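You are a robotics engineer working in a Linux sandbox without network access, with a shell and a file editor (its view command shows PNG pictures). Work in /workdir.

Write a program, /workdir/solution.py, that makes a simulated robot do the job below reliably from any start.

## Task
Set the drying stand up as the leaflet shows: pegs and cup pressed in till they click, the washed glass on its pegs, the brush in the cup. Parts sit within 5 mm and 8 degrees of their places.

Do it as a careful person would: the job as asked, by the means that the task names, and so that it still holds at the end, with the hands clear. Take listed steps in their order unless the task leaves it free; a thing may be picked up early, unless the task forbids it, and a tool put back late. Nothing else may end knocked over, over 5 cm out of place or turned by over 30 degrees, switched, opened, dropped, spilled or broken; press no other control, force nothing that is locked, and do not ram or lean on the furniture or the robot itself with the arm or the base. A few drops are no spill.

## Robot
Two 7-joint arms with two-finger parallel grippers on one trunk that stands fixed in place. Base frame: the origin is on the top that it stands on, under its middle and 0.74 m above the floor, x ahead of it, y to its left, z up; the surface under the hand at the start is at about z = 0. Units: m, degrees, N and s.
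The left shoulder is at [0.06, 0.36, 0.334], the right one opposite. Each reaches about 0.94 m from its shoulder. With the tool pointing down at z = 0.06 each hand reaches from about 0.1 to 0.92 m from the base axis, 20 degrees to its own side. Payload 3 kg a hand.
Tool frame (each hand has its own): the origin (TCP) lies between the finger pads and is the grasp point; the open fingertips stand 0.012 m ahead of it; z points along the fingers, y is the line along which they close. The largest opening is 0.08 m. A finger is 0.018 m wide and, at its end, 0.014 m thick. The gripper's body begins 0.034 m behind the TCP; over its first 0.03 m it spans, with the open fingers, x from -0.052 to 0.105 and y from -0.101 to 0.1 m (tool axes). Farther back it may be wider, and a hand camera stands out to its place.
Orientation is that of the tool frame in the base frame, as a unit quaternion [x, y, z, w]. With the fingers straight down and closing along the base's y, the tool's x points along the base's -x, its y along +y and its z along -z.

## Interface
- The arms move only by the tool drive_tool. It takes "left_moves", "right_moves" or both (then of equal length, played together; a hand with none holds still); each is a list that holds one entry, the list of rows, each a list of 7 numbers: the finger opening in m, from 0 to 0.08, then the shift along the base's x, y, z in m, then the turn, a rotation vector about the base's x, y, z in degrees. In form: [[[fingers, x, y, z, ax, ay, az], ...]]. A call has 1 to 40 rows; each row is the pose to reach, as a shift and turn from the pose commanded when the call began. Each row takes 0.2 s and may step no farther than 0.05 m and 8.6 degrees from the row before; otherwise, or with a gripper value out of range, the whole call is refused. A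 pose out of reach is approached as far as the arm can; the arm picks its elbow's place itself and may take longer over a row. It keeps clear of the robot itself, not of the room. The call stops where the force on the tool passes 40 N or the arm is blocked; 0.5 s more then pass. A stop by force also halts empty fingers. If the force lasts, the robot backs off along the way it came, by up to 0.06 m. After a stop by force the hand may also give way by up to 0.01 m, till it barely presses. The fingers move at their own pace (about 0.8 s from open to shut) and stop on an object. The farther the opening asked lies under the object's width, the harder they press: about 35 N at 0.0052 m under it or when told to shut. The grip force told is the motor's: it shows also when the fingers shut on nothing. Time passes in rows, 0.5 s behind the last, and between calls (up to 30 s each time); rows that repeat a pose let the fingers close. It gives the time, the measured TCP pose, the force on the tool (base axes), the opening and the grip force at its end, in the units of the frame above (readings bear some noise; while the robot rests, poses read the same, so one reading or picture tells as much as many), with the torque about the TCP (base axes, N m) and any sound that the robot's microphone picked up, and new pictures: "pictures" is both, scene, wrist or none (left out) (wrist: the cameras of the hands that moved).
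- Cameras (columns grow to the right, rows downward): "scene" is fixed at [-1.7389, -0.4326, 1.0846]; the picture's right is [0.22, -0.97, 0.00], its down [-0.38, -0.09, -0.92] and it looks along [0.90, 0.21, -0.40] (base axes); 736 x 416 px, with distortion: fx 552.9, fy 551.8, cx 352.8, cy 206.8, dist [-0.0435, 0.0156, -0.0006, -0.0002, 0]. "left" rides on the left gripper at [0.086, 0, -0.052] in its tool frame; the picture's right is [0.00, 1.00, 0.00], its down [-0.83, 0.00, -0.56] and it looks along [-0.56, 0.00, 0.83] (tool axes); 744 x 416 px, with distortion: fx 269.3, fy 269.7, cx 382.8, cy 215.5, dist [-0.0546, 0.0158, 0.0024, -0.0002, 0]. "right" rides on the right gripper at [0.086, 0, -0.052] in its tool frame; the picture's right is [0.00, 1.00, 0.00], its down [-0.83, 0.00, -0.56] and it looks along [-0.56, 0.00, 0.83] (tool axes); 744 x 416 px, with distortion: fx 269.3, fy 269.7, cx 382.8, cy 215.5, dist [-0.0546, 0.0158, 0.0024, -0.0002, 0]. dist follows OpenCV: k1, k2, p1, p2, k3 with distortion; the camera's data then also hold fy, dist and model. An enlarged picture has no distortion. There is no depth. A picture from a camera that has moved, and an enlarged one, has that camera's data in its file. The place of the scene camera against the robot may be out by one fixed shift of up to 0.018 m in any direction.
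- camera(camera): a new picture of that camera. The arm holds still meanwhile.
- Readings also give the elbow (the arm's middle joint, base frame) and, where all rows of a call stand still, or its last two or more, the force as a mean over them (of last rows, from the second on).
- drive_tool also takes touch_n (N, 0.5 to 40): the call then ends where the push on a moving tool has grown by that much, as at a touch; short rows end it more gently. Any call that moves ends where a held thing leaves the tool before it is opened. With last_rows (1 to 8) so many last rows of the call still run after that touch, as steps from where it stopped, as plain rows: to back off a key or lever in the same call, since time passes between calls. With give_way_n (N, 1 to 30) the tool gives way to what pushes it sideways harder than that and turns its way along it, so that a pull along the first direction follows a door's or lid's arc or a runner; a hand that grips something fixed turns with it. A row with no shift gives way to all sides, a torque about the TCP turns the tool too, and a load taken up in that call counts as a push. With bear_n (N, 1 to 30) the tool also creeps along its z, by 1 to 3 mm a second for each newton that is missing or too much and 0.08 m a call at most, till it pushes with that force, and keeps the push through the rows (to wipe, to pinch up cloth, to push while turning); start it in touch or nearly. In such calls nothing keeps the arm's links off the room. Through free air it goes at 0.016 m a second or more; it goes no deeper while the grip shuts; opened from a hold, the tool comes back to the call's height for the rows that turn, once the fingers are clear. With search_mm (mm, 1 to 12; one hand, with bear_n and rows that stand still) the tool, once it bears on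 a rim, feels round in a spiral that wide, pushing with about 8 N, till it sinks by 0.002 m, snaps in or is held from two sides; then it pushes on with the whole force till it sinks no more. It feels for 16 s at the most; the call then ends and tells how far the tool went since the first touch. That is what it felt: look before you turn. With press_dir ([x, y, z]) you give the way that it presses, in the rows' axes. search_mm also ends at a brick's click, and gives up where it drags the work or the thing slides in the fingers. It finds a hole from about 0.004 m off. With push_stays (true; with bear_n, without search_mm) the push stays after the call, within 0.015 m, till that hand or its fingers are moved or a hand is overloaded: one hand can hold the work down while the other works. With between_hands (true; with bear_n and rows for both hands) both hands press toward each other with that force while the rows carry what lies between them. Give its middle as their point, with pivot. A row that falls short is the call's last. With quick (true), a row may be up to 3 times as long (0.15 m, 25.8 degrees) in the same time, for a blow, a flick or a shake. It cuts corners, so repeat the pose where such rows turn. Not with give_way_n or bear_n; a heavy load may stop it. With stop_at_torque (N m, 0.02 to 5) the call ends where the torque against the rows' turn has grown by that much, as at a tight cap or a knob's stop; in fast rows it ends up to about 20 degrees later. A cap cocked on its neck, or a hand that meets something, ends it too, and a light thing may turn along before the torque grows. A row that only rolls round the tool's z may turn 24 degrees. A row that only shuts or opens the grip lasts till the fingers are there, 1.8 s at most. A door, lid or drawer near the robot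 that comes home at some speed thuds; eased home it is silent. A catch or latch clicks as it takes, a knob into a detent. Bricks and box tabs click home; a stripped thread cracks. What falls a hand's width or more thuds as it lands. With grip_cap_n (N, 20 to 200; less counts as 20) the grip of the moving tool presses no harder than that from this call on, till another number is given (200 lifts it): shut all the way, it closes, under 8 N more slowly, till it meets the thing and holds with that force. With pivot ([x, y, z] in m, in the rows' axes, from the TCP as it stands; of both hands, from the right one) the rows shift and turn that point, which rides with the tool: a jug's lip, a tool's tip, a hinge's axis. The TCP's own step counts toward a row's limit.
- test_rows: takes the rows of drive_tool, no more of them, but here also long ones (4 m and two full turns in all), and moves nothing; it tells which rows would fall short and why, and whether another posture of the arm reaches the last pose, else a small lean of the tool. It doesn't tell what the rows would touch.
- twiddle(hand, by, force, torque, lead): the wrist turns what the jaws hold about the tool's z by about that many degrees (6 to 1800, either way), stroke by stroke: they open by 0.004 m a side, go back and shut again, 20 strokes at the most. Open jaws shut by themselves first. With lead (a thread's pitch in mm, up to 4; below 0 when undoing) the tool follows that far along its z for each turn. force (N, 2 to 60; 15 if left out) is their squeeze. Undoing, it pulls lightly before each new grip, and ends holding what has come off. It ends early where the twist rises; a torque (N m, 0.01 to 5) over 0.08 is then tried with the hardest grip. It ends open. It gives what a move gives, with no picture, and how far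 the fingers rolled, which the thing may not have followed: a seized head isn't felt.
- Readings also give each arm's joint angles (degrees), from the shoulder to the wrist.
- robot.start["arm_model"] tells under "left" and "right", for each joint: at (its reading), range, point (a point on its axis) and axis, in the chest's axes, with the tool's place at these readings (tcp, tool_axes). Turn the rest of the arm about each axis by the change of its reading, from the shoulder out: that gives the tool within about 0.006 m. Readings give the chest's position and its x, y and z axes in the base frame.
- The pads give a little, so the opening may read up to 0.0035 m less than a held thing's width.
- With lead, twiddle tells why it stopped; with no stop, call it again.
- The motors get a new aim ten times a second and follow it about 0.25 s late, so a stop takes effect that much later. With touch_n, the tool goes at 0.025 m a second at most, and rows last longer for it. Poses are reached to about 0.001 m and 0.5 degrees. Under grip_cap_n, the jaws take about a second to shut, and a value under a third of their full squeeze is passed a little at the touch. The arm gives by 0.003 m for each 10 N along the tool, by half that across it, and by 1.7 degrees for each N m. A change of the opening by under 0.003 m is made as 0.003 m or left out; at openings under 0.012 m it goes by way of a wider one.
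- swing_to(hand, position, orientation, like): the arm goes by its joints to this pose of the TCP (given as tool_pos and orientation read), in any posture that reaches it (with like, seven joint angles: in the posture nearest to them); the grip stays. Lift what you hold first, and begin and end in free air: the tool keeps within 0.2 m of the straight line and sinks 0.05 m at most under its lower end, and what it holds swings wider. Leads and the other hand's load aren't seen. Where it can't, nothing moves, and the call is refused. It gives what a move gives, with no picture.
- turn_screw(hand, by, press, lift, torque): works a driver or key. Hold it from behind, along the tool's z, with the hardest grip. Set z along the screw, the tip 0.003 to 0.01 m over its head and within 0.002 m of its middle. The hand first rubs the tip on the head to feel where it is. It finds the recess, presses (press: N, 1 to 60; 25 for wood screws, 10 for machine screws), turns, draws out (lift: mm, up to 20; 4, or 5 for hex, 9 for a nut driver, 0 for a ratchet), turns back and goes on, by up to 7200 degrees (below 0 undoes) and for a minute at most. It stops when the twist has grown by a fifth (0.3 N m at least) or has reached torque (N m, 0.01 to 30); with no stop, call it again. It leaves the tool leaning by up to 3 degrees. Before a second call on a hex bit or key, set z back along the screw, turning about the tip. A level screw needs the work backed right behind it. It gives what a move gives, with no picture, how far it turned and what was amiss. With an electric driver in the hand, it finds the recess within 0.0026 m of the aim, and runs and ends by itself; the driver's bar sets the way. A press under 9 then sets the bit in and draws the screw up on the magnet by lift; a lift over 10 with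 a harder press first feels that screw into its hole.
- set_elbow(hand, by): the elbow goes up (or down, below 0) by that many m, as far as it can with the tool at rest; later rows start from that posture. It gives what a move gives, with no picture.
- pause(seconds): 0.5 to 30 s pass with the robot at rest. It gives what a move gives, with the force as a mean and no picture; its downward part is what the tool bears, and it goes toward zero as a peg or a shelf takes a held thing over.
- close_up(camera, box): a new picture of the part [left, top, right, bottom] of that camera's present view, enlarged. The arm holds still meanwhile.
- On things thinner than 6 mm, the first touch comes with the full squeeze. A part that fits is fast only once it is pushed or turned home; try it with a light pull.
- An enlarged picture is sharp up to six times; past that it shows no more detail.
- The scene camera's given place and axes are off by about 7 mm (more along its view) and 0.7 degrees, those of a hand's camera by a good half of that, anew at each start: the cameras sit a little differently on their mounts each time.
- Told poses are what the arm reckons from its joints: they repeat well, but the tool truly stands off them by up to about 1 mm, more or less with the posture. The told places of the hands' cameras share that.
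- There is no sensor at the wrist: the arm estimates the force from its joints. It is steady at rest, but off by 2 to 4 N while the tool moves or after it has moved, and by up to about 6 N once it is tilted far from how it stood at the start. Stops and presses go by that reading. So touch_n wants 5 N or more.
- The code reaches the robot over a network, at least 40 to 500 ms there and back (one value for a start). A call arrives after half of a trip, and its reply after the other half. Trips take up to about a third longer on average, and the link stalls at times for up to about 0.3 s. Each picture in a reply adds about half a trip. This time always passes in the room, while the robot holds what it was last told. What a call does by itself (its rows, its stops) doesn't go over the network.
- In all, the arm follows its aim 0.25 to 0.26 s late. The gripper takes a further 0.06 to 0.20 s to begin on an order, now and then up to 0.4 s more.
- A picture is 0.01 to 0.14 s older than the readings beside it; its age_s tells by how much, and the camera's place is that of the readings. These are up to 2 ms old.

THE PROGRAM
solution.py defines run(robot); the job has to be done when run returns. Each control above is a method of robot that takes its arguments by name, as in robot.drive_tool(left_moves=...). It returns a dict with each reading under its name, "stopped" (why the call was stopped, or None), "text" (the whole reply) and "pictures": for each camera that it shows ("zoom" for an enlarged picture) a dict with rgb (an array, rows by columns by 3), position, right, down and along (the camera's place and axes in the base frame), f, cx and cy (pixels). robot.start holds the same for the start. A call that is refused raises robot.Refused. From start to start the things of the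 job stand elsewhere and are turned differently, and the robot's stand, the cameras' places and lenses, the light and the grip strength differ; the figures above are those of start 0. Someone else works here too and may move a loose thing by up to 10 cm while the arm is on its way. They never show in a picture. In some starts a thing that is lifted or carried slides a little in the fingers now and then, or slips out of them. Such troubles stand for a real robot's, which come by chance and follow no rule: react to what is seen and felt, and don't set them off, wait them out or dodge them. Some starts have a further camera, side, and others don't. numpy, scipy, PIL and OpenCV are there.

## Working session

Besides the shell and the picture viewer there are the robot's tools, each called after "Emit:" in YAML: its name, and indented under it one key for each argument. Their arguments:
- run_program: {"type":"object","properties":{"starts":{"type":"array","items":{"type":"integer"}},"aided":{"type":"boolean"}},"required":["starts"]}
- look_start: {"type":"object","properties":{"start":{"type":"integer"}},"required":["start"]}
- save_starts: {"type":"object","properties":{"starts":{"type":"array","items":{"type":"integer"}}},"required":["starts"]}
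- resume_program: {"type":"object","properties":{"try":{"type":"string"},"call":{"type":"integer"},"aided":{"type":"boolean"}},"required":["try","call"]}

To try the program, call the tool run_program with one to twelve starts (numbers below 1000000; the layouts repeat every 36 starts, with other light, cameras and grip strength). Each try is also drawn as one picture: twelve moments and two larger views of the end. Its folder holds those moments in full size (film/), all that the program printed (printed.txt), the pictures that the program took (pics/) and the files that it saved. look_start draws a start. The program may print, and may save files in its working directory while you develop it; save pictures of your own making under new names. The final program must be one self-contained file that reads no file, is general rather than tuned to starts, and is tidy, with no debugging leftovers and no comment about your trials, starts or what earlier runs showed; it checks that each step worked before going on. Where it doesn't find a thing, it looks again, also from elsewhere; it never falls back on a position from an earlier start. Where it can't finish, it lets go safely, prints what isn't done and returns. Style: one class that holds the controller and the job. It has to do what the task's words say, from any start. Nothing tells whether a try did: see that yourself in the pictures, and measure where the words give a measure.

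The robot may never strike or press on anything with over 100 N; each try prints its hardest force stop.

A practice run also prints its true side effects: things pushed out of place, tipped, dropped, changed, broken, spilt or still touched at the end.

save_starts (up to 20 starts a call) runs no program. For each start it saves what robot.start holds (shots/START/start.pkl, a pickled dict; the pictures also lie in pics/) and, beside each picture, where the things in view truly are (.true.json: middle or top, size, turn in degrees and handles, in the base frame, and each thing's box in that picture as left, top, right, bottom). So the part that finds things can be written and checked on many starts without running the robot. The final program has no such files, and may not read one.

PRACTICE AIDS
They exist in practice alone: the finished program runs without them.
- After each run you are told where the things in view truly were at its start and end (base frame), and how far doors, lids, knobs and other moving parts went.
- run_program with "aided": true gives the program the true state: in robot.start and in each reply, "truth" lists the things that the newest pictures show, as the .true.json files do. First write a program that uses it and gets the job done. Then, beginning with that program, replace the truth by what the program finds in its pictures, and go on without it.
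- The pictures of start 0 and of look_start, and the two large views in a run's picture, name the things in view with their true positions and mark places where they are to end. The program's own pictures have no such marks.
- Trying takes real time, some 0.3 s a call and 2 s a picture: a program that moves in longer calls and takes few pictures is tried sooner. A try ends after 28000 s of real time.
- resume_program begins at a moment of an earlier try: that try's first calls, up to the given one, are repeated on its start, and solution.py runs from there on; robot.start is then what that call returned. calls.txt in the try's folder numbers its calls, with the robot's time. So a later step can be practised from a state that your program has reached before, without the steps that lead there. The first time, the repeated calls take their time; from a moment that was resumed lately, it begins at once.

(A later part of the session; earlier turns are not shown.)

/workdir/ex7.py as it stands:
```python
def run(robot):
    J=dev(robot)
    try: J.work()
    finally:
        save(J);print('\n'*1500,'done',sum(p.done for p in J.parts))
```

```bash
cd /workdir && wc -l src/*.py dev.py ex7.py && cat src/a_head.py src/b_const.py
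```

```text
   21 src/a_head.py
  121 src/b_const.py
  264 src/c_geom.py
  292 src/d_vis.py
  375 src/e_class.py
  185 src/f_see.py
  233 src/g_job.py
   94 dev.py
    5 ex7.py
 1590 total
"""Sets up the drying stand: pegs and cup clicked in, glass on the pegs, brush in the cup.

Every part is a solid of revolution.  The hand cameras find it by fitting its outline, a
planner picks a grip that serves both for taking it and for putting it in upright, and each
arm move is checked first against a model of the arms, the room and the other parts.
Lengths are in metres, angles in degrees.
"""
from functools import lru_cache
from itertools import islice, zip_longest
from types import SimpleNamespace as Record

import cv2
import numpy as np
from scipy.ndimage import gaussian_filter1d
from scipy.optimize import least_squares
from scipy.spatial import cKDTree
from scipy.spatial.transform import Rotation

HANDS = ("left", "right")
UP = np.array([0.0, 0.0, 1.0])

# The workplace, in the stand's frame: origin on the table under the middle of the base.
BOARD_TOP, BASE_TOP = 0.011, 0.031
BOARD = ((-0.15, -0.36, -0.1), (0.37, 0.36, BOARD_TOP))
BASE = ((-0.07, -0.115, -0.1), (0.07, 0.115, BASE_TOP))
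NEXT_TABLE = ((-0.3, 0.72, -0.1), (0.5, 2.0, 0.3))
LEAFLET_FOOT, LEAFLET_LEAN, LEAFLET_HALF, LEAFLET_TOP = 0.168, 35.0, 0.212, 0.278
BACK_WALL, SIDE_WALL = 0.39, -0.64
SOCKETS = np.array([(x, y, BASE_TOP) for x in (0.034, -0.034) for y in (0.075, 0.0, -0.075)])
HOLE_RADIUS, RING_RADIUS = 0.005, 0.0085
HOLDERS = [(x, y, 0.012, 0.028) for x in (-0.08, 0.02, 0.115) for y in (0.19, 0.3)]
BRUSH_HOLDER = (-0.08, -0.19, 0.0135, 0.041)


def kind(colour, steps, holds, takes, pinches, flat, propped):
    """A kind of part, from sizes in mm.

    steps are the (top, radius) of its cylinders from the foot up.  holds and takes are the (height, width) of
    places to grip it across: for putting it in, and for picking it up.  pinches are the (height, width, distance
    from the axis) of places to grip it lengthwise.  It rests at the angles flat from upright on a flat top,
    and at the angles propped on an edge or in a holder.
    """
    tops, radii = np.array([(0, 0)] + steps + [(0, 0)]).T
    outline, chamfer = [], 1.0 if colour in ("white", "yellow", "black") else 0.7
    for i in range(1, len(steps) + 1):
        for z, neighbour, way in ((tops[i - 1], radii[i - 1], 1), (tops[i], radii[i + 1], -1)):
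            cut = [(z, radii[i] - chamfer), (z + way * chamfer, radii[i])]
            outline += cut[::way] if neighbour < radii[i] - chamfer else [(z, radii[i])]
    return Record(colour=colour, outline=np.array(outline) / 1000, length=steps[-1][0] / 1000, flat=flat, tilts=flat + propped,
                  holds=np.array(holds) / 1000, takes=np.array(takes) / 1000, pinches=np.array(pinches) / 1000)


KINDS = {
    "long peg": kind("white", [(13, 5), (23, 19), (94, 3.5)], [(72, 7), (55, 7)], [(18, 38), (36, 7), (55, 7)],
                     [(18, 10, 16)], (102,), (0, 43, 90, 112)),
    "short peg": kind("yellow", [(13, 5), (23, 19), (58.3, 3.5)], [(42, 7), (48, 7)], [(18, 38), (36, 7), (48, 7)],
                      [(18, 10, 16)], (90,), (0, 43, 70, 113)),
    "cup": kind("black", [(13, 5), (59, 13.5)], [(47, 27), (52, 27)], [(23, 27), (36, 27), (50, 27)],
                [(29.5, 59, 0)], (90,), (0, 65, 108, 180)),
    "brush": kind("red", [(75, 6.9), (93.5, 1.1), (127, 6.8)], [(107, 14), (64, 14)], [(45, 14), (20, 14)],
                  [], (90,), (0, 80, 100)),
    "green glass": kind("green", [(24.4, 12.1), (92, 7.8)], [(70, 16), (82, 16)], [(38, 16), (13, 25), (62, 16)],
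                        [], (0, 94), (25, 80)),
    "blue glass": kind("blue", [(8, 15.6), (66, 10.7), (86, 8.7)], [(78, 18), (57, 22)], [(36, 22), (22, 22), (54, 22)],
                       [], (0, 94), (25, 80)),
    "orange glass": kind("orange", [(18, 14.8), (27.5, 11.5), (48, 7.1)], [(40, 14.5)], [(10, 30), (42, 14.5)],
                         [(24, 48, 0)], (0, 90), (25, 70, 105)),
    "purple glass": kind("purple", [(26, 12.3), (50, 7.3)], [(40, 15)], [(14, 25), (42, 15)],
                         [(25, 50, 0)], (0, 90), (25, 70, 102)),
    "pink glass": kind("pink", [(11, 17.1), (24.3, 11), (45, 7)], [(37, 14.5)], [(7, 35), (39, 14.5)],
                       [(22.5, 45, 0)], (0, 106), (25, 70, 90)),
}

# Colours, once the board has its own: hue, spread of hue, and the strengths at which they begin, are sure and end.
BOARD_COLOUR = np.array([0.88, 1.0, 1.17])
OPPONENTS = np.array([(1 / 3, 1 / 3, 1 / 3), (0.866, -0.866, 0), (0.5, 0.5, -1)])
COLOURS = {"yellow": (10, 10, 0.3, 0.55, 2), "orange": (35, 10, 0.2, 0.45, 2), "red": (60, 10, 0.6, 0.8, 2),
           "pink": (88, 30, 0.08, 0.18, 0.6), "purple": (165, 19, 0.16, 0.28, 2), "blue": (193, 10, 0.35, 0.5, 2),
           "green": (272, 38, 0.12, 0.24, 2)}

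LIKELY, SURE, EDGED = 0.3, 0.45, 0.55
ROUNDS = 14

# Rounds of views that cover each half of the workplace: the points looked at, and from how far.
SURVEYS = ((((0.06, 0.3), (-0.15, 0.2)), 0.36),
           (((0.09, 0.08), (0.14, 0.34), (-0.02, 0.46), (-0.08, 0.27), (-0.2, 0.17), (-0.15, 0.04)), 0.28))

# The leaflet's steps in their order: the part and its socket; then the height of each kind's foot once it is home.
STEPS = (("long peg", 0), ("long peg", 2), ("cup", 1), ("short peg", 3), ("short peg", 4), ("short peg", 5),
         ("green glass", 0), ("blue glass", 2), ("brush", 1), ("orange glass", 3), ("purple glass", 4), ("pink glass", 5))
SEATS = dict.fromkeys(KINDS, 0.010) | {"long peg": -0.013, "short peg": -0.013, "cup": -0.013, "brush": 0.004}

# The arm: modified Denavit-Hartenberg links (a, d, alpha), and how readings map to their angles.
LINKS = ((0, 0.333, 0), (0, 0, -90), (0, 0.316, 90), (0.0825, 0, 90), (-0.0825, 0.384, -90),
         (0, 0, 90), (0.088, 0, 90))
TOOL_LENGTH, TOOL_TURN = 0.207, 135.0
ARM_FOOT = {"left": np.array([0.06, 0.36, 0.001]), "right": np.array([0.06, -0.36, 0.001])}
JOINT_SIGN = {"left": np.array([-1, 1, -1, -1, -1, -1, -1]), "right": np.array([1, 1, 1, -1, 1, -1, 1])}
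JOINT_ZERO = np.array([0, 0, 0, 0, 0, 180, 45])
JOINT_LOW = np.array([-164, -99, -164, 6, -164, -33, -209])
JOINT_HIGH = np.array([164, 99, 164, 174, 164, 179, 119])
JOINT_EASY = np.array([0, 0, 0, 125, 0, 60, -45])
JOINT_WEIGHT = np.array([0.6, 0.6, 0.8, 0.5, 0.5, 0.5, 0.08])
PARKED = np.array([0, -25, 0, 118, 0, 87, 0])

# Balls that cover the links (link, x, y, z, radius), and those of the fixed bodies.
ARM_BALLS = np.array([
    (0, 0, 0, -0.17, 0.06), (0, 0, 0, -0.12, 0.06), (0, 0, -0.03, -0.06, 0.06), (0, 0, -0.03, 0, 0.06),
    (0, 0, -0.075, 0, 0.06), (1, 0, 0, 0.03, 0.06), (1, 0, 0, 0.075, 0.06), (1, 0, -0.06, 0.03, 0.06),
    (1, 0, -0.12, 0, 0.06), (1, 0, -0.17, 0, 0.06), (2, 0, 0, -0.1, 0.06), (2, 0, 0, -0.06, 0.055),
    (2, 0.08, 0.06, 0, 0.055), (2, 0.08, 0.02, 0, 0.055), (3, 0, 0, 0.02, 0.055), (3, 0, 0, 0.06, 0.055),
    (3, -0.08, 0.06, 0, 0.055), (3, -0.08, 0.095, 0, 0.06), (4, 0, 0, -0.22, 0.06), (4, 0, 0.05, -0.18, 0.05),
    (4, 0, 0.08, -0.14, 0.035), (4, 0, 0.09, -0.08, 0.035), (4, 0, 0.075, 0, 0.055), (4, 0, 0.04, 0, 0.055),
    (5, 0, 0, 0.005, 0.052), (5, 0.088, 0.035, 0, 0.052), (5, 0.088, -0.01, 0, 0.052), (6, 0, 0, 0.07, 0.05)])
FOREARM = 18
HAND_BALLS = np.array([(0, y, -0.07, 0.04) for y in (-0.075, -0.025, 0.025, 0.075)] + [
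    (0.093, 0, -0.065, 0.025), (-0.04, 0, -0.062, 0.025), (0, -0.045, -0.01, 0.025),
    (0, 0.045, -0.01, 0.025), (0, 0, -0.01, 0.025), (0, -0.065, -0.13, 0.03), (0, 0.065, -0.13, 0.03)])
FOOT_BALLS = np.array([(0, 0, 0.03, 0.075), (0, 0, 0.125, 0.088), (-0.075, 0, 0.045, 0.075),
                       (-0.02, 0.06, 0, 0.04), (-0.02, -0.06, 0, 0.04), (-0.1, 0.06, 0, 0.04), (-0.1, -0.06, 0, 0.04)])
MAST_BALLS = np.array([(0, 0, 0.02, 0.058), (0, 0, 0.065, 0.055), (0.05, 0, 0.1, 0.035), (-0.08, 0, 0.1, 0.04),
                       (-0.13, 0, 0.9, 0.08)] + [(0.011 - 0.21 * z, 0, z, 0.04) for z in np.arange(0.12, 0.85, 0.05)])
FIXED_BALLS = np.concatenate([MAST_BALLS] + [FOOT_BALLS + np.r_[foot, 0] for foot in ARM_FOOT.values()])
FOOT_HULL = np.array([(x, side * y, z) for side in (1, -1) for x, y, z in (
    (0.075, 0.025, 0), (0.058, 0.06, 0), (0.03, 0.1, 0), (0.03, 0.1, 0.02), (-0.16, 0.1, 0), (-0.16, 0.1, 0.02),
    (0.06, 0.025, 0.14), (0.025, 0.06, 0.14), (-0.1, 0.05, 0.14))])
SPOKES = np.array([(x, y, z) for x in (-1, 0, 1) for y in (-1, 0, 1) for z in (-1, 0, 1) if x or y or z], float)

# Boxes (low corner, high corner) that cover the hand in the tool frame, and the left finger's.
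HAND_BOXES = np.array([
    ((-0.02, -0.101, -0.11), (0.02, 0.101, -0.034)), ((-0.052, -0.018, -0.082), (-0.02, 0.018, -0.044)),
    ((0.076, -0.022, -0.083), (0.108, 0.022, -0.048)), ((0.02, -0.008, -0.098), (0.08, 0.008, -0.068)),
    ((-0.032, -0.032, -0.11), (0.032, 0.032, -0.09)), ((-0.044, -0.044, -0.16), (0.044, 0.044, -0.106)),
    ((-0.022, -0.1, -0.15), (0.022, 0.1, -0.11))])
FINGER_BOXES = np.array([((-0.009, 0, -0.006), (0.009, 0.014, 0.012)),
                         ((-0.0105, 0.002, -0.034), (0.0105, 0.026, -0.006))])
PAD_MIDDLE = 0.003
OPEN, SPARE, EMPTY = 0.08, 0.016, 0.002
CAMERA_AT = np.array([0.086, 0.0, -0.052])
CAMERA_LEAN = 34.3
```

```bash
cd /workdir && cat src/g_job.py
```

```text
    def check_load(self, hand, about=()):
        """Measures how the held part sits in the fingers; a part that has slid calls for a new plan."""
        load, tool = self.held[hand], self.tool(hand)
        name, expected = load.part.name, tool @ load.pose
        view = self.look(hand, np.vstack([points_of(name, expected), *about]))
        loose = (0.005, 0.002, 0.005, 0.03, 0.2, 0.03)
        pose = fit_part([view], name, expected, 0.004, loose, tool[:3, :3])
        if apart(name, pose, expected) < 0.003 and shows(view, name, pose):
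            pose = fit_part([view], name, expected, 0.003, (0.001,) * 3 + (0.015,) * 3)
        else:
            view = self.look(hand)
            lean, along = combinations(np.arange(-90, 91, 3.0), np.arange(-0.024, 0.025, 0.004))
            pads = frame(origin=PAD_MIDDLE * UP)
            slid = tool @ pads @ frame(turn(1, lean)) @ np.linalg.inv(pads) @ load.pose @ frame(origin=along[:, None] * UP)
            poses = [pose] + [fit_part([view], name, guess, 0.004, loose, tool[:3, :3]) for guess in scan(view, name, slid, 0.004, 6)]
            pose = max(poses, key=lambda pose: np.prod(agreement(view, name, pose) ** (0.3, 1, 0)))
            if not shows(view, name, pose):
                raise Setback(f"the {name} is not seen in the {hand} hand")
        load.pose, load.part.pose = np.linalg.inv(tool) @ pose, pose
        if apart(name, pose, expected) > 0.004:
            raise Setback(f"the {name} has slid in the {hand} hand")
        blot(view.free, view, points_of(name, pose))
        return view

    def sight(self, view, name, place):
        """The pose at which a part is home, as a view shows its socket or the part that is to carry it."""
        support = place.support
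        if support:
            pose = fit_part([view], support.name, support.pose, 0.004, (0.0015, 0.0015, 0.0004, 0.03, 0.03, 0.03))
            return pose @ frame(origin=(SEATS[name] - SEATS[support.name]) * UP)
        rings = into(self.stand, SOCKETS)
        for socket in np.argsort(np.linalg.norm(rings - rings[place.socket], axis=1)):
            middle = None if socket in self.filled else ring_middle(view, rings[socket], 0.005)
            if middle is not None:
                return moved(place.pose, middle - rings[socket])
        return place.pose

    # ----- Handling -----

    def close_on(self, hand, part, goal, shift, grip):
        """Comes in to the goal from the shifted pose and shuts the fingers on the part there."""
        opening = self.opening[hand]
        self.drive(hand, moved(goal, shift))
        self.drive(hand, goal, touch_n=7)
        if self.distance_to(hand, goal) < 0.003:
            self.drive(hand, opening=0, rest=3, grip_cap_n=20 if "glass" in part.name else 200)
            if -0.0045 < self.width(hand) - grip.width < 0.002:
                short = out_of(self.tool(hand), goal[None, :3, 3])[0] * (1, 0, 1)
                self.held[hand] = Record(part=part, pose=moved(np.linalg.inv(grip.pose), short), width=grip.width)
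                return
            self.drive(hand, opening=opening)
        self.surveyed = False
        self.drive(hand, moved(goal, shift))
        raise Setback(f"the {hand} hand did not get hold of the {part.name}")

    def let_go(self, hand, opening, shift):
        """Opens the fingers and takes the hand away."""
        load, self.held[hand] = self.held[hand], None
        load.part.pose = self.tool(hand) @ load.pose
        self.drive(hand, opening=opening)
        self.drive(hand, moved(self.tool(hand), shift), step=0.015)

    def take(self, part, stance):
        """Picks a part up from where it rests, once a look from near by has shown that it is still there."""
        hand = stance.hand
        self.drive(hand, opening=stance.opening)
        self.go(hand, stance.over)
        view = self.look(hand)
        pose = fit_part([view], part.name, part.pose, 0.004, (0.003, 0.003, 0.001, 0.05, 0.05, 0.1))
        if not shows(view, part.name, pose):
            self.surveyed = False
            raise Setback(f"the {part.name} is no longer where it was")
        goal, planned, part.pose = pose @ np.linalg.inv(part.pose) @ stance.pose, part.pose, pose
        if apart(part.name, pose, planned) > 0.006:
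            raise Setback(f"the {part.name} lies otherwise than it seemed")
        self.close_on(hand, part, goal, stance.shift, stance.grip)
        self.drive(hand, moved(goal, stance.shift), step=0.012)

    def hand_over(self, giver, meeting):
        """Passes a part to the other hand, which takes it by a grip that puts it in."""
        taker, load = other_hand(giver), self.held[giver]
        part = load.part
        self.go(giver, meeting.give)
        self.check_load(giver)
        self.drive(taker, opening=meeting.grip.width + SPARE)
        self.travel(taker, meeting.over)
        view = self.look(taker, points_of(part.name, part.pose))
        pose = fit_part([view], part.name, part.pose, 0.004, (0.002,) * 3 + (0.03,) * 3)
        if self.width(giver) < EMPTY or apart(part.name, pose, part.pose) > 0.005:
            raise Setback(f"the {part.name} has moved in the {giver} hand")
        self.close_on(taker, part, pose @ meeting.grip.pose, 0.06 * pose[:3, 2], meeting.grip)
        self.let_go(giver, load.width + SPARE, -0.09 * self.tool(giver)[:3, 2])

    def aim(self, hand, home, height):
        """The tool pose that has the held part in line with its home, that far above it."""
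        pose = self.tool(hand) @ self.held[hand].pose
        spin = Rotation.align_vectors([home[:3, 2]], [pose[:3, 2]])[0].as_matrix()
        return frame(spin @ pose[:3, :3], home[:3, 3] + height * home[:3, 2]) @ np.linalg.inv(self.held[hand].pose)

    def is_home(self, hand, home):
        return (self.tool(hand) @ self.held[hand].pose)[2, 3] < home[2, 3] + 0.004

    def press_in(self, hand, home):
        """Presses the held part into its socket and tells whether it is fast: it clicked, or it holds a light pull."""
        self.drive(hand, rest=3, bear_n=30, search_mm=4, press_dir=(-UP).tolist())
        if "snap" in self.now["text"] or "click" in self.now["text"].partition("heard")[2]:
            return True
        self.drive(hand, moved(self.tool(hand), 0.012 * UP), touch_n=7)
        return self.is_home(hand, home)

    def slip_on(self, hand, home):
        """Lowers the held part onto its peg or into the cup, feeling round if it catches, and tells whether it is down."""
        self.drive(hand, self.aim(hand, home, -0.004), touch_n=5)
        if not self.is_home(hand, home):
            self.drive(hand, rest=3, bear_n=8, search_mm=4, press_dir=(-home[:3, 2]).tolist())
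        return self.is_home(hand, home)

    def put(self, stance, place):
        """Brings the held part over its place, puts it in, lets go and looks whether it sits there."""
        hand, part = stance.hand, self.held[stance.hand].part
        self.go(hand, stance.over)
        about = points_of(place.support.name, place.support.pose) if place.support else into(self.stand, SOCKETS[[place.socket]])
        home = self.sight(self.check_load(hand, about), part.name, place)
        try:
            self.drive(hand, self.aim(hand, home, place.entry + 0.005), touch_n=7)
            self.check_load(hand)
            self.drive(hand, self.aim(hand, home, place.entry + 0.003), touch_n=7)
            if not (self.slip_on if place.support else self.press_in)(hand, home):
                raise Setback(f"the {part.name} does not go in")
        except Setback:
            self.drive(hand, moved(self.tool(hand), (stance.pose[2, 3] + place.rise - self.tool(hand)[2, 3]) * UP), touch_n=20)
            raise
        self.let_go(hand, stance.opening, stance.shift)
        if not self.sits(part, home, self.look(hand, points_of(part.name, home))):
            self.surveyed = False
            raise Setback(f"the {part.name} does not sit in its place")
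        part.done, self.filled[place.socket] = True, part

    def sits(self, part, home, view):
        """Whether a view shows the part at its home."""
        part.pose = fit_part([view], part.name, home, 0.004, (0.002, 0.002, 0.0005, 0.04, 0.04, 0.04))
        return shows(view, part.name, part.pose) and apart(part.name, part.pose, home) < 0.005

    def set_down(self, hand, place=None):
        """Puts the held part down on a free spot."""
        stance = self.plan_rest(hand, place)
        if stance is None:
            raise Setback(f"there is no spot for the {self.held[hand].part.name}")
        self.go(hand, stance.over)
        self.check_load(hand)
        self.drive(hand, moved(self.aim(hand, stance.part_pose, 0), -0.004 * UP), touch_n=5)
        self.let_go(hand, stance.opening, stance.shift)

    # ----- The job -----

    def place(self, name, socket):
        """Where a part belongs, what carries it there, and how far above its place it begins to go in."""
        support = self.filled.get(socket)
        entry = (SEATS[support.name] + KINDS[support.name].length if support else 0) - SEATS[name]
        return Record(pose=self.stand @ frame(origin=SOCKETS[socket] + SEATS[name] * UP), socket=socket,
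                      support=support, entry=entry, rise=entry + (0.033 if support else 0.047))

    def fetch(self, name, place):
        """Picks up the loose part of that kind that is easiest to get to its place, or at least to move."""
        if not self.surveyed:
            self.survey()
        loose = [part for part in self.parts if part.name == name and not part.done and part.pose is not None]
        offers = ([(stance, part) for part in loose if (stance := self.plan_take(part, place))]
                  or [(stance, part) for part in loose if (stance := self.plan_lift(part))])
        if not offers:
            self.surveyed = False
            raise Setback(f"the {name} is out of reach" if loose else f"the {name} was not found")
        stance, part = min(offers, key=lambda offer: offer[0].cost)
        self.take(part, stance)

    def advance(self, name, place):
        """Does what comes next in getting a part to its place."""
        hand = next((hand for hand in HANDS if self.held[hand]), None)
        if hand is None:
            return self.fetch(name, place)
        part, grip = self.held[hand].part, self.grip_of(hand)
        if stance := self.plan_put(hand, part, place, [grip]):
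            return self.put(stance, place)
        if meeting := self.plan_handover(hand, part, place, grip):
            return self.hand_over(hand, meeting)
        return self.set_down(hand, place)

    def regroup(self):
        """After a setback, finds out whether the hands still have what they held."""
        self.now = self.robot.pause(seconds=1.0)
        for hand, load in self.held.items():
            if load and self.width(hand) < EMPTY:
                self.held[hand], self.surveyed = None, False

    def step(self, name, socket):
        """Gets a part of that kind to its place, trying anew after each setback."""
        place, trouble = self.place(name, socket), Setback(f"the {name} did not get to its place")
        self.tried = []
        for _ in range(ROUNDS):
            try:
                self.advance(name, place)
            except Setback as setback:
                trouble = setback
                self.regroup()
            if self.filled.get(socket) is not place.support:
                return
        raise trouble

    def get_ready(self):
        for hand in HANDS:
            self.drive(hand, opening=0.014)
        self.travel("right", PARKED)
        self.survey(self.calibrate(self.find_stand()))

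    def clear_hands(self):
        """Puts down what is still held and parks both arms."""
        for hand in HANDS:
            if self.held[hand]:
                self.set_down(hand)
        for hand in sorted(HANDS, key=lambda hand: self.tool(hand)[2, 3]):
            self.travel(hand, PARKED)

    def work(self):
        left = list(STEPS)
        try:
            self.get_ready()
            while left:
                self.step(*left[0])
                left.pop(0)
        except Setback as setback:
            print(f"Stopped, as {setback}. Not in place: {', '.join(name for name, _ in left)}.")
        self.clear_hands()
```

```bash
cd /workdir && cat src/e_class.py
```

```text
class Setback(Exception):
    """A step did not work out and has to be tried anew."""


class DryingStand:
    """The controller of the two arms and the job that they do."""

    def __init__(self, robot):
        self.robot = robot
        self.now = robot.start
        self.stand = None
        self.parts = [Record(name=name, pose=None, done=False) for name, _ in STEPS]
        self.filled = {}
        self.tried = []
        self.surveyed = False
        self.held = dict.fromkeys(HANDS)
        self.opening = dict.fromkeys(HANDS, OPEN)
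        self.mount = {hand: frame() for hand in HANDS}
        self.white = {hand: np.ones(3) for hand in HANDS}
        self.lens = {hand: make_view(robot.start["pictures"][hand], hand) for hand in HANDS}
        for hand, lens in self.lens.items():
            lens.on_tool = np.linalg.inv(self.tool(hand)) @ lens.told
        self.random = np.random.default_rng(0)

    # ----- Readings and moves -----

    def joints(self, hand):
        return np.array(self.now[hand + "_joint angles"], float)

    def tool(self, hand):
        return frame(Rotation.from_quat(self.now[hand + "_orientation"]).as_matrix(), self.now[hand + "_tool_pos"])

    def width(self, hand):
        return self.now[hand + "_gripper_width"]

    def is_held(self, part):
        return any(load is not None and load.part is part for load in self.held.values())

    def grip_of(self, hand):
        return make_grip(np.linalg.inv(self.held[hand].pose), self.held[hand].width)

    def drive(self, hand, goal=None, opening=None, step=0.03, rest=0, **options):
        """Moves the tool straight toward the goal; it has to get there unless it is told to feel for something."""
        shift, spin = pose_gap(self.tool(hand), goal) if goal is not None else (np.zeros(3), np.zeros(3))
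        if opening is not None:
            self.opening[hand] = float(np.clip(opening, 0, OPEN))
        count = min(int(max(np.linalg.norm(shift) / step, np.linalg.norm(spin) / 7)) + 1, 40 - rest)
        shares = list(np.arange(1, count + 1) / count) + [1.0] * rest
        rows = [[self.opening[hand], *(np.r_[shift, spin] * share).tolist()] for share in shares]
        self.now = self.robot.drive_tool(**{hand + "_moves": [rows]}, **options)
        if self.held[hand] and self.width(hand) < EMPTY:
            raise Setback(f"the {self.held[hand].part.name} has left the {hand} hand")
        if goal is not None and "touch_n" not in options and self.distance_to(hand, goal) > 0.005:
            raise Setback(f"the {hand} hand fell short: {self.now['stopped']}")

    def distance_to(self, hand, pose):
        return np.linalg.norm(pose[:3, 3] - self.tool(hand)[:3, 3])

    def swing(self, hand, joints):
        """Swings the arm to these joint readings, in two halves where it finds no way in one."""
        start, goal = self.joints(hand), link_frames(hand, joints)[7]
        try:
            self.now = self.robot.swing_to(
                hand=hand, position=goal[:3, 3].tolist(), like=joints.tolist(),
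                orientation=Rotation.from_matrix(goal[:3, :3]).as_quat().tolist())
        except self.robot.Refused as refusal:
            if np.abs(joints - start).max() < 12:
                raise Setback(f"the {hand} arm cannot go on: {refusal}") from refusal
            self.swing(hand, (start + joints) / 2)
            self.swing(hand, joints)
        if self.now["stopped"]:
            raise Setback(f"the {hand} arm was stopped: {self.now['stopped']}")

    def travel(self, hand, joints):
        """Takes the arm to these joint readings along a route that is free."""
        self.tried.append((hand, link_frames(hand, joints)[7]))
        for _ in range(12):
            route = self.route(hand, self.joints(hand), joints)
            if route is None:
                raise Setback(f"the {hand} arm has no free route")
            for corner in route:
                self.swing(hand, corner)
                if np.abs(self.joints(hand) - corner).max() > 6 and corner is not route[-1]:
                    break
            else:
                return
        raise Setback(f"the {hand} arm does not follow its route")

    def go(self, hand, joints):
        """Parks the other arm and takes this one to these joint readings."""
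        if np.abs(self.joints(other_hand(hand)) - PARKED).max() > 8:
            self.travel(other_hand(hand), PARKED)
        self.travel(hand, joints)

    # ----- Clearances -----

    def room_distance(self, points):
        """How far points are from the table, the board, the base, the leaflet and the walls."""
        if self.stand is None:
            return points[..., 2] - LEAFLET_TOP * (points[..., 0] > 0.48) - 0.14 * (points[..., 0] <= 0.48)
        p = out_of(self.stand, points.reshape(-1, 3))
        x, y, z = p.T
        lean = np.radians(LEAFLET_LEAN)
        face = (LEAFLET_FOOT - x) * np.cos(lean) + (z - BOARD_TOP) * np.sin(lean)
        leaflet = np.max([face, np.abs(y) - LEAFLET_HALF, z - LEAFLET_TOP], 0)
        boxes = [box_distance(p, *box) for box in (BOARD, BASE, NEXT_TABLE)]
        return np.min([z, BACK_WALL - x, y - SIDE_WALL, leaflet, *boxes], 0).reshape(points.shape[:-1])

    def clutter(self, skip=None):
        """Points on the holders and on all parts that are not in a hand."""
        if self.stand is None:
            return np.full((1, 3), 10.0)
        points = [into(self.stand, surface_points(np.array([(BOARD_TOP + 0.005, r), (top, r)])) + (x, y, 0))
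                  for x, y, r, top in HOLDERS + [BRUSH_HOLDER]]
        for part in self.parts:
            if part is not skip and part.pose is not None and not self.is_held(part):
                points.append(into(part.pose, surface_points(KINDS[part.name].outline)))
        return np.concatenate(points)

    def hand_clearance(self, poses, opening, skip=None):
        """The least distance of the hand from the room and the parts, at each tool pose."""
        boxes = hand_boxes(opening)
        gap = np.minimum(self.room_distance(into(poses, box_edge_points(boxes))).min(-1), 0.04)
        points = self.clutter(skip)
        low, high = boxes[:, 0].min(0), boxes[:, 1].max(0)
        for i in np.flatnonzero(gap > 0):
            local = out_of(poses[i], points)
            local = local[((local > low - gap[i]) & (local < high + gap[i])).all(1)]
            gap[i] = box_distance(local[:, None], boxes[:, 0], boxes[:, 1]).min(initial=gap[i])
        return gap

    def load_clearance(self, hand, poses):
        """The least distance of the held part from the room and the other parts."""
        load = self.held[hand]
        if not load:
            return np.full(len(poses), 0.04)
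        points = into(poses @ load.pose, surface_points(KINDS[load.part.name].outline, 0.012))
        return np.minimum(self.room_distance(points), cKDTree(self.clutter()).query(points)[0]).min(-1)

    def arm_slack(self, hand, joints, other_joints=PARKED):
        """How much more than needed the arm keeps off the room, the parts and the robot itself."""
        other = other_hand(hand)
        balls, radii = arm_balls(link_frames(hand, joints))
        links = len(ARM_BALLS)
        arm = balls[:, 8:links]
        room = np.minimum(self.room_distance(arm), cKDTree(self.clutter()).query(arm)[0]) - radii[8:links]
        other_balls, other_radii = arm_balls(link_frames(other, other_joints))
        return np.min([
            room.min(-1) - 0.022,
            ball_gap(balls[:, 8:], radii[8:], FIXED_BALLS[:, :3], FIXED_BALLS[:, 3]) - 0.012,
            ball_gap(arm, radii[8:links], other_balls, other_radii) - 0.02,
            ball_gap(balls[:, links:], radii[links:], other_balls[:links], other_radii[:links]) - 0.02,
            ball_gap(balls[:, FOREARM + 2:], radii[FOREARM + 2:], balls[:, :10], radii[:10]) - 0.012,
            ball_gap(balls[:, links:], radii[links:], balls[:, 14:FOREARM + 3], radii[14:FOREARM + 3]) - 0.005], 0)

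    # ----- Planning -----

    def route(self, hand, start, goal):
        """The corners of a free route in joint space, cut into swings that stay near a straight line."""
        other = self.joints(other_hand(hand))

        def slack(joints):
            poses = link_frames(hand, joints)[:, 7]
            near = np.minimum(self.hand_clearance(poses, self.opening[hand]), self.load_clearance(hand, poses))
            apart = hands_gap(link_frames(other_hand(hand), other)[7], self.opening[other_hand(hand)], poses, self.opening[hand])
            return np.min([self.arm_slack(hand, joints, other), near - 0.025, apart - 0.035], 0)

        def line(a, b):
            return np.linspace(a, b, int(np.abs((b - a) * (1, 1, 1, 1, 0.6, 0.6, 0.3)).max() / 2) + 2)

        ends = np.minimum(slack(np.array([start, goal])) - 0.002, 0)

        def free(a, b):
            path = line(a, b)
            need = np.minimum(*[np.minimum(end + 0.0005 * np.abs(path - q).max(1), 0) for end, q in zip(ends, (start, goal))])
            return all((slack(path[i::4]) >= need[i::4]).all() for i in range(min(4, len(path))))

        def swings(a, b):
            tips = link_frames(hand, line(a, b))[:, 7, :3, 3]
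            stray = np.linalg.norm(tips - np.linspace(tips[0], tips[-1], len(tips)), axis=1).max()
            if stray < 0.12 and tips[:, 2].min() > min(tips[0, 2], tips[-1, 2]) - 0.025 and np.abs(b - a)[:6].max() < 80:
                return [b]
            return swings(a, (a + b) / 2) + swings((a + b) / 2, b)

        def raised(joints, height):
            path = straight_path(hand, joints, moved(link_frames(hand, joints)[7], height * UP))
            return joints if path is None or joint_room(path[-1]) < 3 else path[-1]

        def corners():
            yield []
            for height in (0.05, 0.11, 0.2):
                a, b = raised(start, height), raised(goal, height)
                yield from ([a], [b], [a, b])
            for count in range(150):
                a, b = raised(start, 0.1 * (count % 3)), raised(goal, 0.1 * (count % 3))
                middle = (a + b) / 2 + (PARKED - (a + b) / 2) * self.random.random() * (1, 1, 1, 1, 1, 1, 0)
                middle = np.clip(middle + self.random.normal(0, 3 + count / 3, 7), JOINT_LOW + 5, JOINT_HIGH - 5)
                if slack(middle[None])[0] > 0:
                    yield [a, middle, b] if count % 3 else [middle]

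        for via in corners():
            points = [start, *via, goal]
            legs = [leg for leg in zip(points[:-1], points[1:]) if np.abs(leg[1] - leg[0]).max() > 0.3]
            if all(free(a, b) for a, b in legs):
                return [corner for a, b in legs for corner in swings(a, b)]
        return None

    def reach(self, hand, poses):
        """For each tool pose the best posture that is free, and its cost; infinite where there is none.

        Poses like those already tried in this step cost more, so that a new try goes another way.
        """
        cost, best = np.full(len(poses), np.inf), np.zeros((len(poses), 7))
        for first in range(0, len(poses), 150):
            joints, index = postures(hand, poses[first:first + 150])
            strain = ((joints - JOINT_EASY) / 90) ** 2 @ JOINT_WEIGHT + (np.maximum(18 - joint_room(joints), 0) / 10) ** 2
            order = np.lexsort((strain, index))
            joints, index, strain = joints[order], index[order] + first, strain[order]
            rank = np.arange(len(index)) - np.searchsorted(index, index)
            for low, high in ((0, 1), (1, 4), (4, 10), (10, 16), (16, 22), (22, 28)):
                tried = np.flatnonzero((rank >= low) & (rank < high) & (strain < np.minimum(cost[index], 5)))
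                if len(tried):
                    slack = self.arm_slack(hand, joints[tried])
                    total = strain[tried] + np.where(slack > 0, (np.maximum(0.03 - slack, 0) / 0.02) ** 2, np.inf)
                    for i, value in zip(tried, total):
                        if value < cost[index[i]]:
                            cost[index[i]], best[index[i]] = value, joints[i]
        for _, pose in (entry for entry in self.tried if entry[0] == hand):
            alike = np.sum(poses[:, :3, :3] * pose[:3, :3], (1, 2)) > 2.88
            cost += 2.0 * (alike & (np.linalg.norm(poses[:, :3, 3] - pose[:3, 3], axis=1) < 0.08))
        return cost, best

    def way_out(self, hand, joints, shift, opening, skip, other_joints=PARKED):
        """The posture at the end of a straight shift of the tool, if that way is free."""
        path = straight_path(hand, joints, moved(link_frames(hand, joints)[7], shift))
        if path is None or joint_room(path).min() < 3 or self.arm_slack(hand, path, other_joints).min() < -0.004:
            return None
        return path[-1] if self.hand_clearance(link_frames(hand, path)[:, 7], opening, skip).min() > 0.0005 else None

    def stances(self, hand, part, part_pose, ways, step=15.0):
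        """The postures in which a hand has a part at a pose by one of these grips, cheapest first."""
        which, rolls = combinations(np.arange(len(ways), dtype=int), np.arange(0, 360, step))
        entries = np.array([way.pose @ frame(turn(2, way.skew)) for way in ways]).reshape(-1, 4, 4)
        poses = axis_frame(part_pose[:3, 3], part_pose[:3, 2]) @ frame(turn(2, rolls)) @ entries[which]
        usable = (np.abs(poses[:, 2, 1]) < 0.6) & (poses[:, 2, 2] < -0.3)
        usable[usable] = ball_gap(into(poses[usable], HAND_BALLS[:, :3]), HAND_BALLS[:, 3], FIXED_BALLS[:, :3], FIXED_BALLS[:, 3]) > 0.012
        which, poses = which[usable], poses[usable]
        spans = np.array([way.span for way in ways])[which]
        cramp, openings = np.full(len(poses), np.inf), spans + SPARE
        for spare, extra in ((SPARE, 0), (SPARE / 2, 1), (SPARE / 4, 3)):
            for span in set(spans[(cramp > extra) & (spans + spare <= OPEN)]):
                chosen = np.flatnonzero((spans == span) & (cramp > extra))
                gap = self.hand_clearance(poses[chosen], span + spare, part)
                value = np.where(gap > 0.001, (np.maximum(0.008 - gap, 0) / 0.004) ** 2 + extra, np.inf)
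                better = value < cramp[chosen]
                cramp[chosen[better]], openings[chosen[better]] = value[better], span + spare
        cost = cramp + np.array([way.cost for way in ways])[which] + (poses[:, 2, 1] / 0.25) ** 2 + 2 * (1 + poses[:, 2, 2])
        order, found = np.argsort(cost)[:min(np.isfinite(cost).sum(), 1200)], []
        for first in range(0, len(order), 120):
            chosen = order[first:first + 120]
            found += [Record(hand=hand, grip=ways[which[i]], part_pose=part_pose, pose=poses[i], opening=openings[i],
                             joints=joints, cost=cost[i] + strain)
                      for i, strain, joints in zip(chosen, *self.reach(hand, poses[chosen])) if strain < np.inf]
            if len(found) > 30:
                break
        return sorted(found, key=lambda stance: stance.cost)

    def open_stance(self, stances, part, shifts):
        """The first of the stances that has a free way in, with that way and the posture from which it starts."""
        things = cKDTree(self.clutter(part))
        for stance in stances[:25]:
            points = into(stance.part_pose, surface_points(KINDS[part.name].outline, 0.005))
            for stance.shift in shifts(stance):
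                steps = np.linspace(0, 1, 14)[:, None, None] * stance.shift
                gaps = np.minimum(self.room_distance(points + steps), things.query(points + steps)[0]).min(-1)
                passing = np.min(hand_gaps((points - steps).reshape(-1, 3), stance.pose, stance.opening))
                if passing > 0.001 and gaps.min() > min(gaps[0], 0.004) - 0.001:
                    stance.over = self.way_out(stance.hand, stance.joints, stance.shift, stance.opening, part)
                    if stance.over is not None:
                        return stance
        return None

    def plan_put(self, hand, part, place, ways):
        """How a hand can bring a part down to its place by one of these grips."""
        return self.open_stance(self.stances(hand, part, place.pose, ways), part, lambda _: [place.rise * UP])

    def plan_take(self, part, place):
        """How to pick a part up: by a grip that also puts it in, or by one from which the other hand takes it."""
        offers = []
        for hand in HANDS:
            for final, ways, step in ((True, putting_grips(part.name), 15), (False, passing_grips(part.name), 7.5)):
                stances = self.stances(hand, part, part.pose, ways, step)
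                offers += [(stance.cost + 2.5 * (not final), final, stance) for stance in stances[:12]]
        refused = []
        for cost, final, stance in sorted(offers, key=lambda offer: offer[0]):
            key = stance.hand, id(stance.grip)
            if key not in refused and len(refused) < 10 and self.open_stance([stance], part, ways_in):
                if (self.plan_put(stance.hand, part, place, [stance.grip]) if final
                        else self.plan_handover(stance.hand, part, place, stance.grip)):
                    stance.cost, stance.final = cost, final
                    return stance
                refused.append(key)
        return None

    def plan_lift(self, part):
        """How to pick a part up by any grip at all."""
        stances = [stance for hand in HANDS for stance in self.stances(hand, part, part.pose, lifting_grips(part.name), 10)]
        return self.open_stance(sorted(stances, key=lambda stance: stance.cost), part, ways_in)

    def plan_rest(self, hand, place):
        """Where a hand can put its part down; if a place is given, so that the part can be taken for it from there."""
        part, shape = self.held[hand].part, KINDS[self.held[hand].part.name]
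        local = plan_grid((-0.11, -0.45), (0.11, 0.45), 0, 0.015).reshape(-1, 3)
        spots = into(self.stand, local)
        edge = np.abs(box_distance(local[:, :2], *np.array(BOARD)[:, :2]))
        room = np.min([cKDTree(self.clutter()[:, :2]).query(spots[:, :2])[0], box_distance(local, *BASE), edge + 0.015,
                       LEAFLET_FOOT - local[:, 0] - 0.03, spots[:, 0] - 0.2], 0)
        offers = []
        for _ in range(4):
            spot = spots[room.argmax()]
            room[np.linalg.norm(spots - spot, axis=1) < 0.07] = -1
            for pose in self.resting_poses(part.name, spot, shape.flat, 45):
                if cKDTree(self.clutter()).query(into(pose, surface_points(shape.outline)))[0].min() > 0.01:
                    offers += self.stances(hand, part, pose, [self.grip_of(hand)])[:1]
        offers = (stance for stance in sorted(offers, key=lambda stance: stance.cost) if self.open_stance([stance], part, ways_in))
        offers = list(islice(offers, 8))
        for stance in offers if place else ():
            if self.plan_take(Record(name=part.name, pose=stance.part_pose), place):
                return stance
        return offers[0] if offers else None

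    def plan_handover(self, giver, part, place, grip):
        """Where the two hands can meet so that the other takes a part by a grip that puts it in."""
        taker, side = other_hand(giver), 1 if giver == "left" else -1
        puts = self.stances(taker, part, place.pose, putting_grips(part.name))
        ways = list({id(stance.grip): stance.grip for stance in puts}.values())[:8]
        if not ways:
            return None
        which, rolls = combinations(np.arange(len(ways)), np.arange(0, 360, 30.0))
        holds = frame(turn(2, rolls)) @ np.array([way.pose for way in ways])[which]
        gap = np.concatenate([passing_gap(grip, holds[which == i], way.width) for i, way in enumerate(ways)])
        facing = holds[:, :2, 0] @ grip.pose[:2, 2]
        awkward = np.array([way.cost for way in ways])[which] + 0.5 * (1 - facing) + (np.maximum(0.006 - gap, 0) / 0.002) ** 2
        chosen = [i for i in np.argsort(awkward) if gap[i] > 0.002][:5]
        x, y, z, heading, tilt, roll = combinations(
            (0.24, 0.32), (-0.06, 0.06), (0.14, 0.21), -side * np.array([65, 90, 115]), (35, 55, 75), (-40, -20, 0, 20, 40))
        roll = roll - np.degrees(np.arctan2(grip.pose[1, 2], grip.pose[0, 2]))
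        meets = frame(turn(2, heading) @ turn(1, tilt) @ turn(2, roll), np.column_stack([x, y, z]))
        give_cost, give = self.reach(giver, meets @ grip.pose)
        give_cost += 6 * z
        best = np.argsort(give_cost)[:150]
        best = best[np.isfinite(give_cost[best])]
        best = best[self.hand_clearance(meets[best] @ grip.pose, grip.width + SPARE, part) > 0.025]
        offers = []
        for i in chosen:
            take_cost, take = self.reach(taker, meets[best] @ holds[i])
            offers += [(awkward[i] + give_cost[m] + take_cost[k], i, m, take[k]) for k, m in enumerate(best) if take_cost[k] < np.inf]
        for cost, i, m, take in sorted(offers, key=lambda offer: offer[0])[:40]:
            way, gives = ways[which[i]], meets[m] @ grip.pose
            over = self.way_out(taker, take, 0.06 * meets[m, :3, 2], way.width + SPARE, part, give[m])
            if over is not None and self.way_out(giver, give[m], -0.09 * gives[:3, 2], grip.width + SPARE, part, take) is not None:
                return Record(cost=cost, give=give[m], over=over, grip=make_grip(holds[i], way.width))
        return None

    def plan_view(self, hand, target, distance, yaws, slants=(0,), sides=(0,)):
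        """The cost and posture of the best of these views of a point by a hand's camera."""
        yaw, slant, side = combinations(yaws, slants, sides)
        axes = turn(2, side) @ turn(1, slant) @ turn(2, yaw - side) @ turn(1, 180) @ turn(2, 90)
        camera = frame(turn(1, -CAMERA_LEAN) @ turn(2, 90), CAMERA_AT)
        poses = frame(axes, target - distance * axes[:, :, 2]) @ np.linalg.inv(camera)
        cost, joints = self.reach(hand, poses)
        cost += (slant / 25) ** 2 + np.where(self.hand_clearance(poses, self.opening[hand]) > 0.025, 0, np.inf)
        return cost.min(), joints[cost.argmin()]
```

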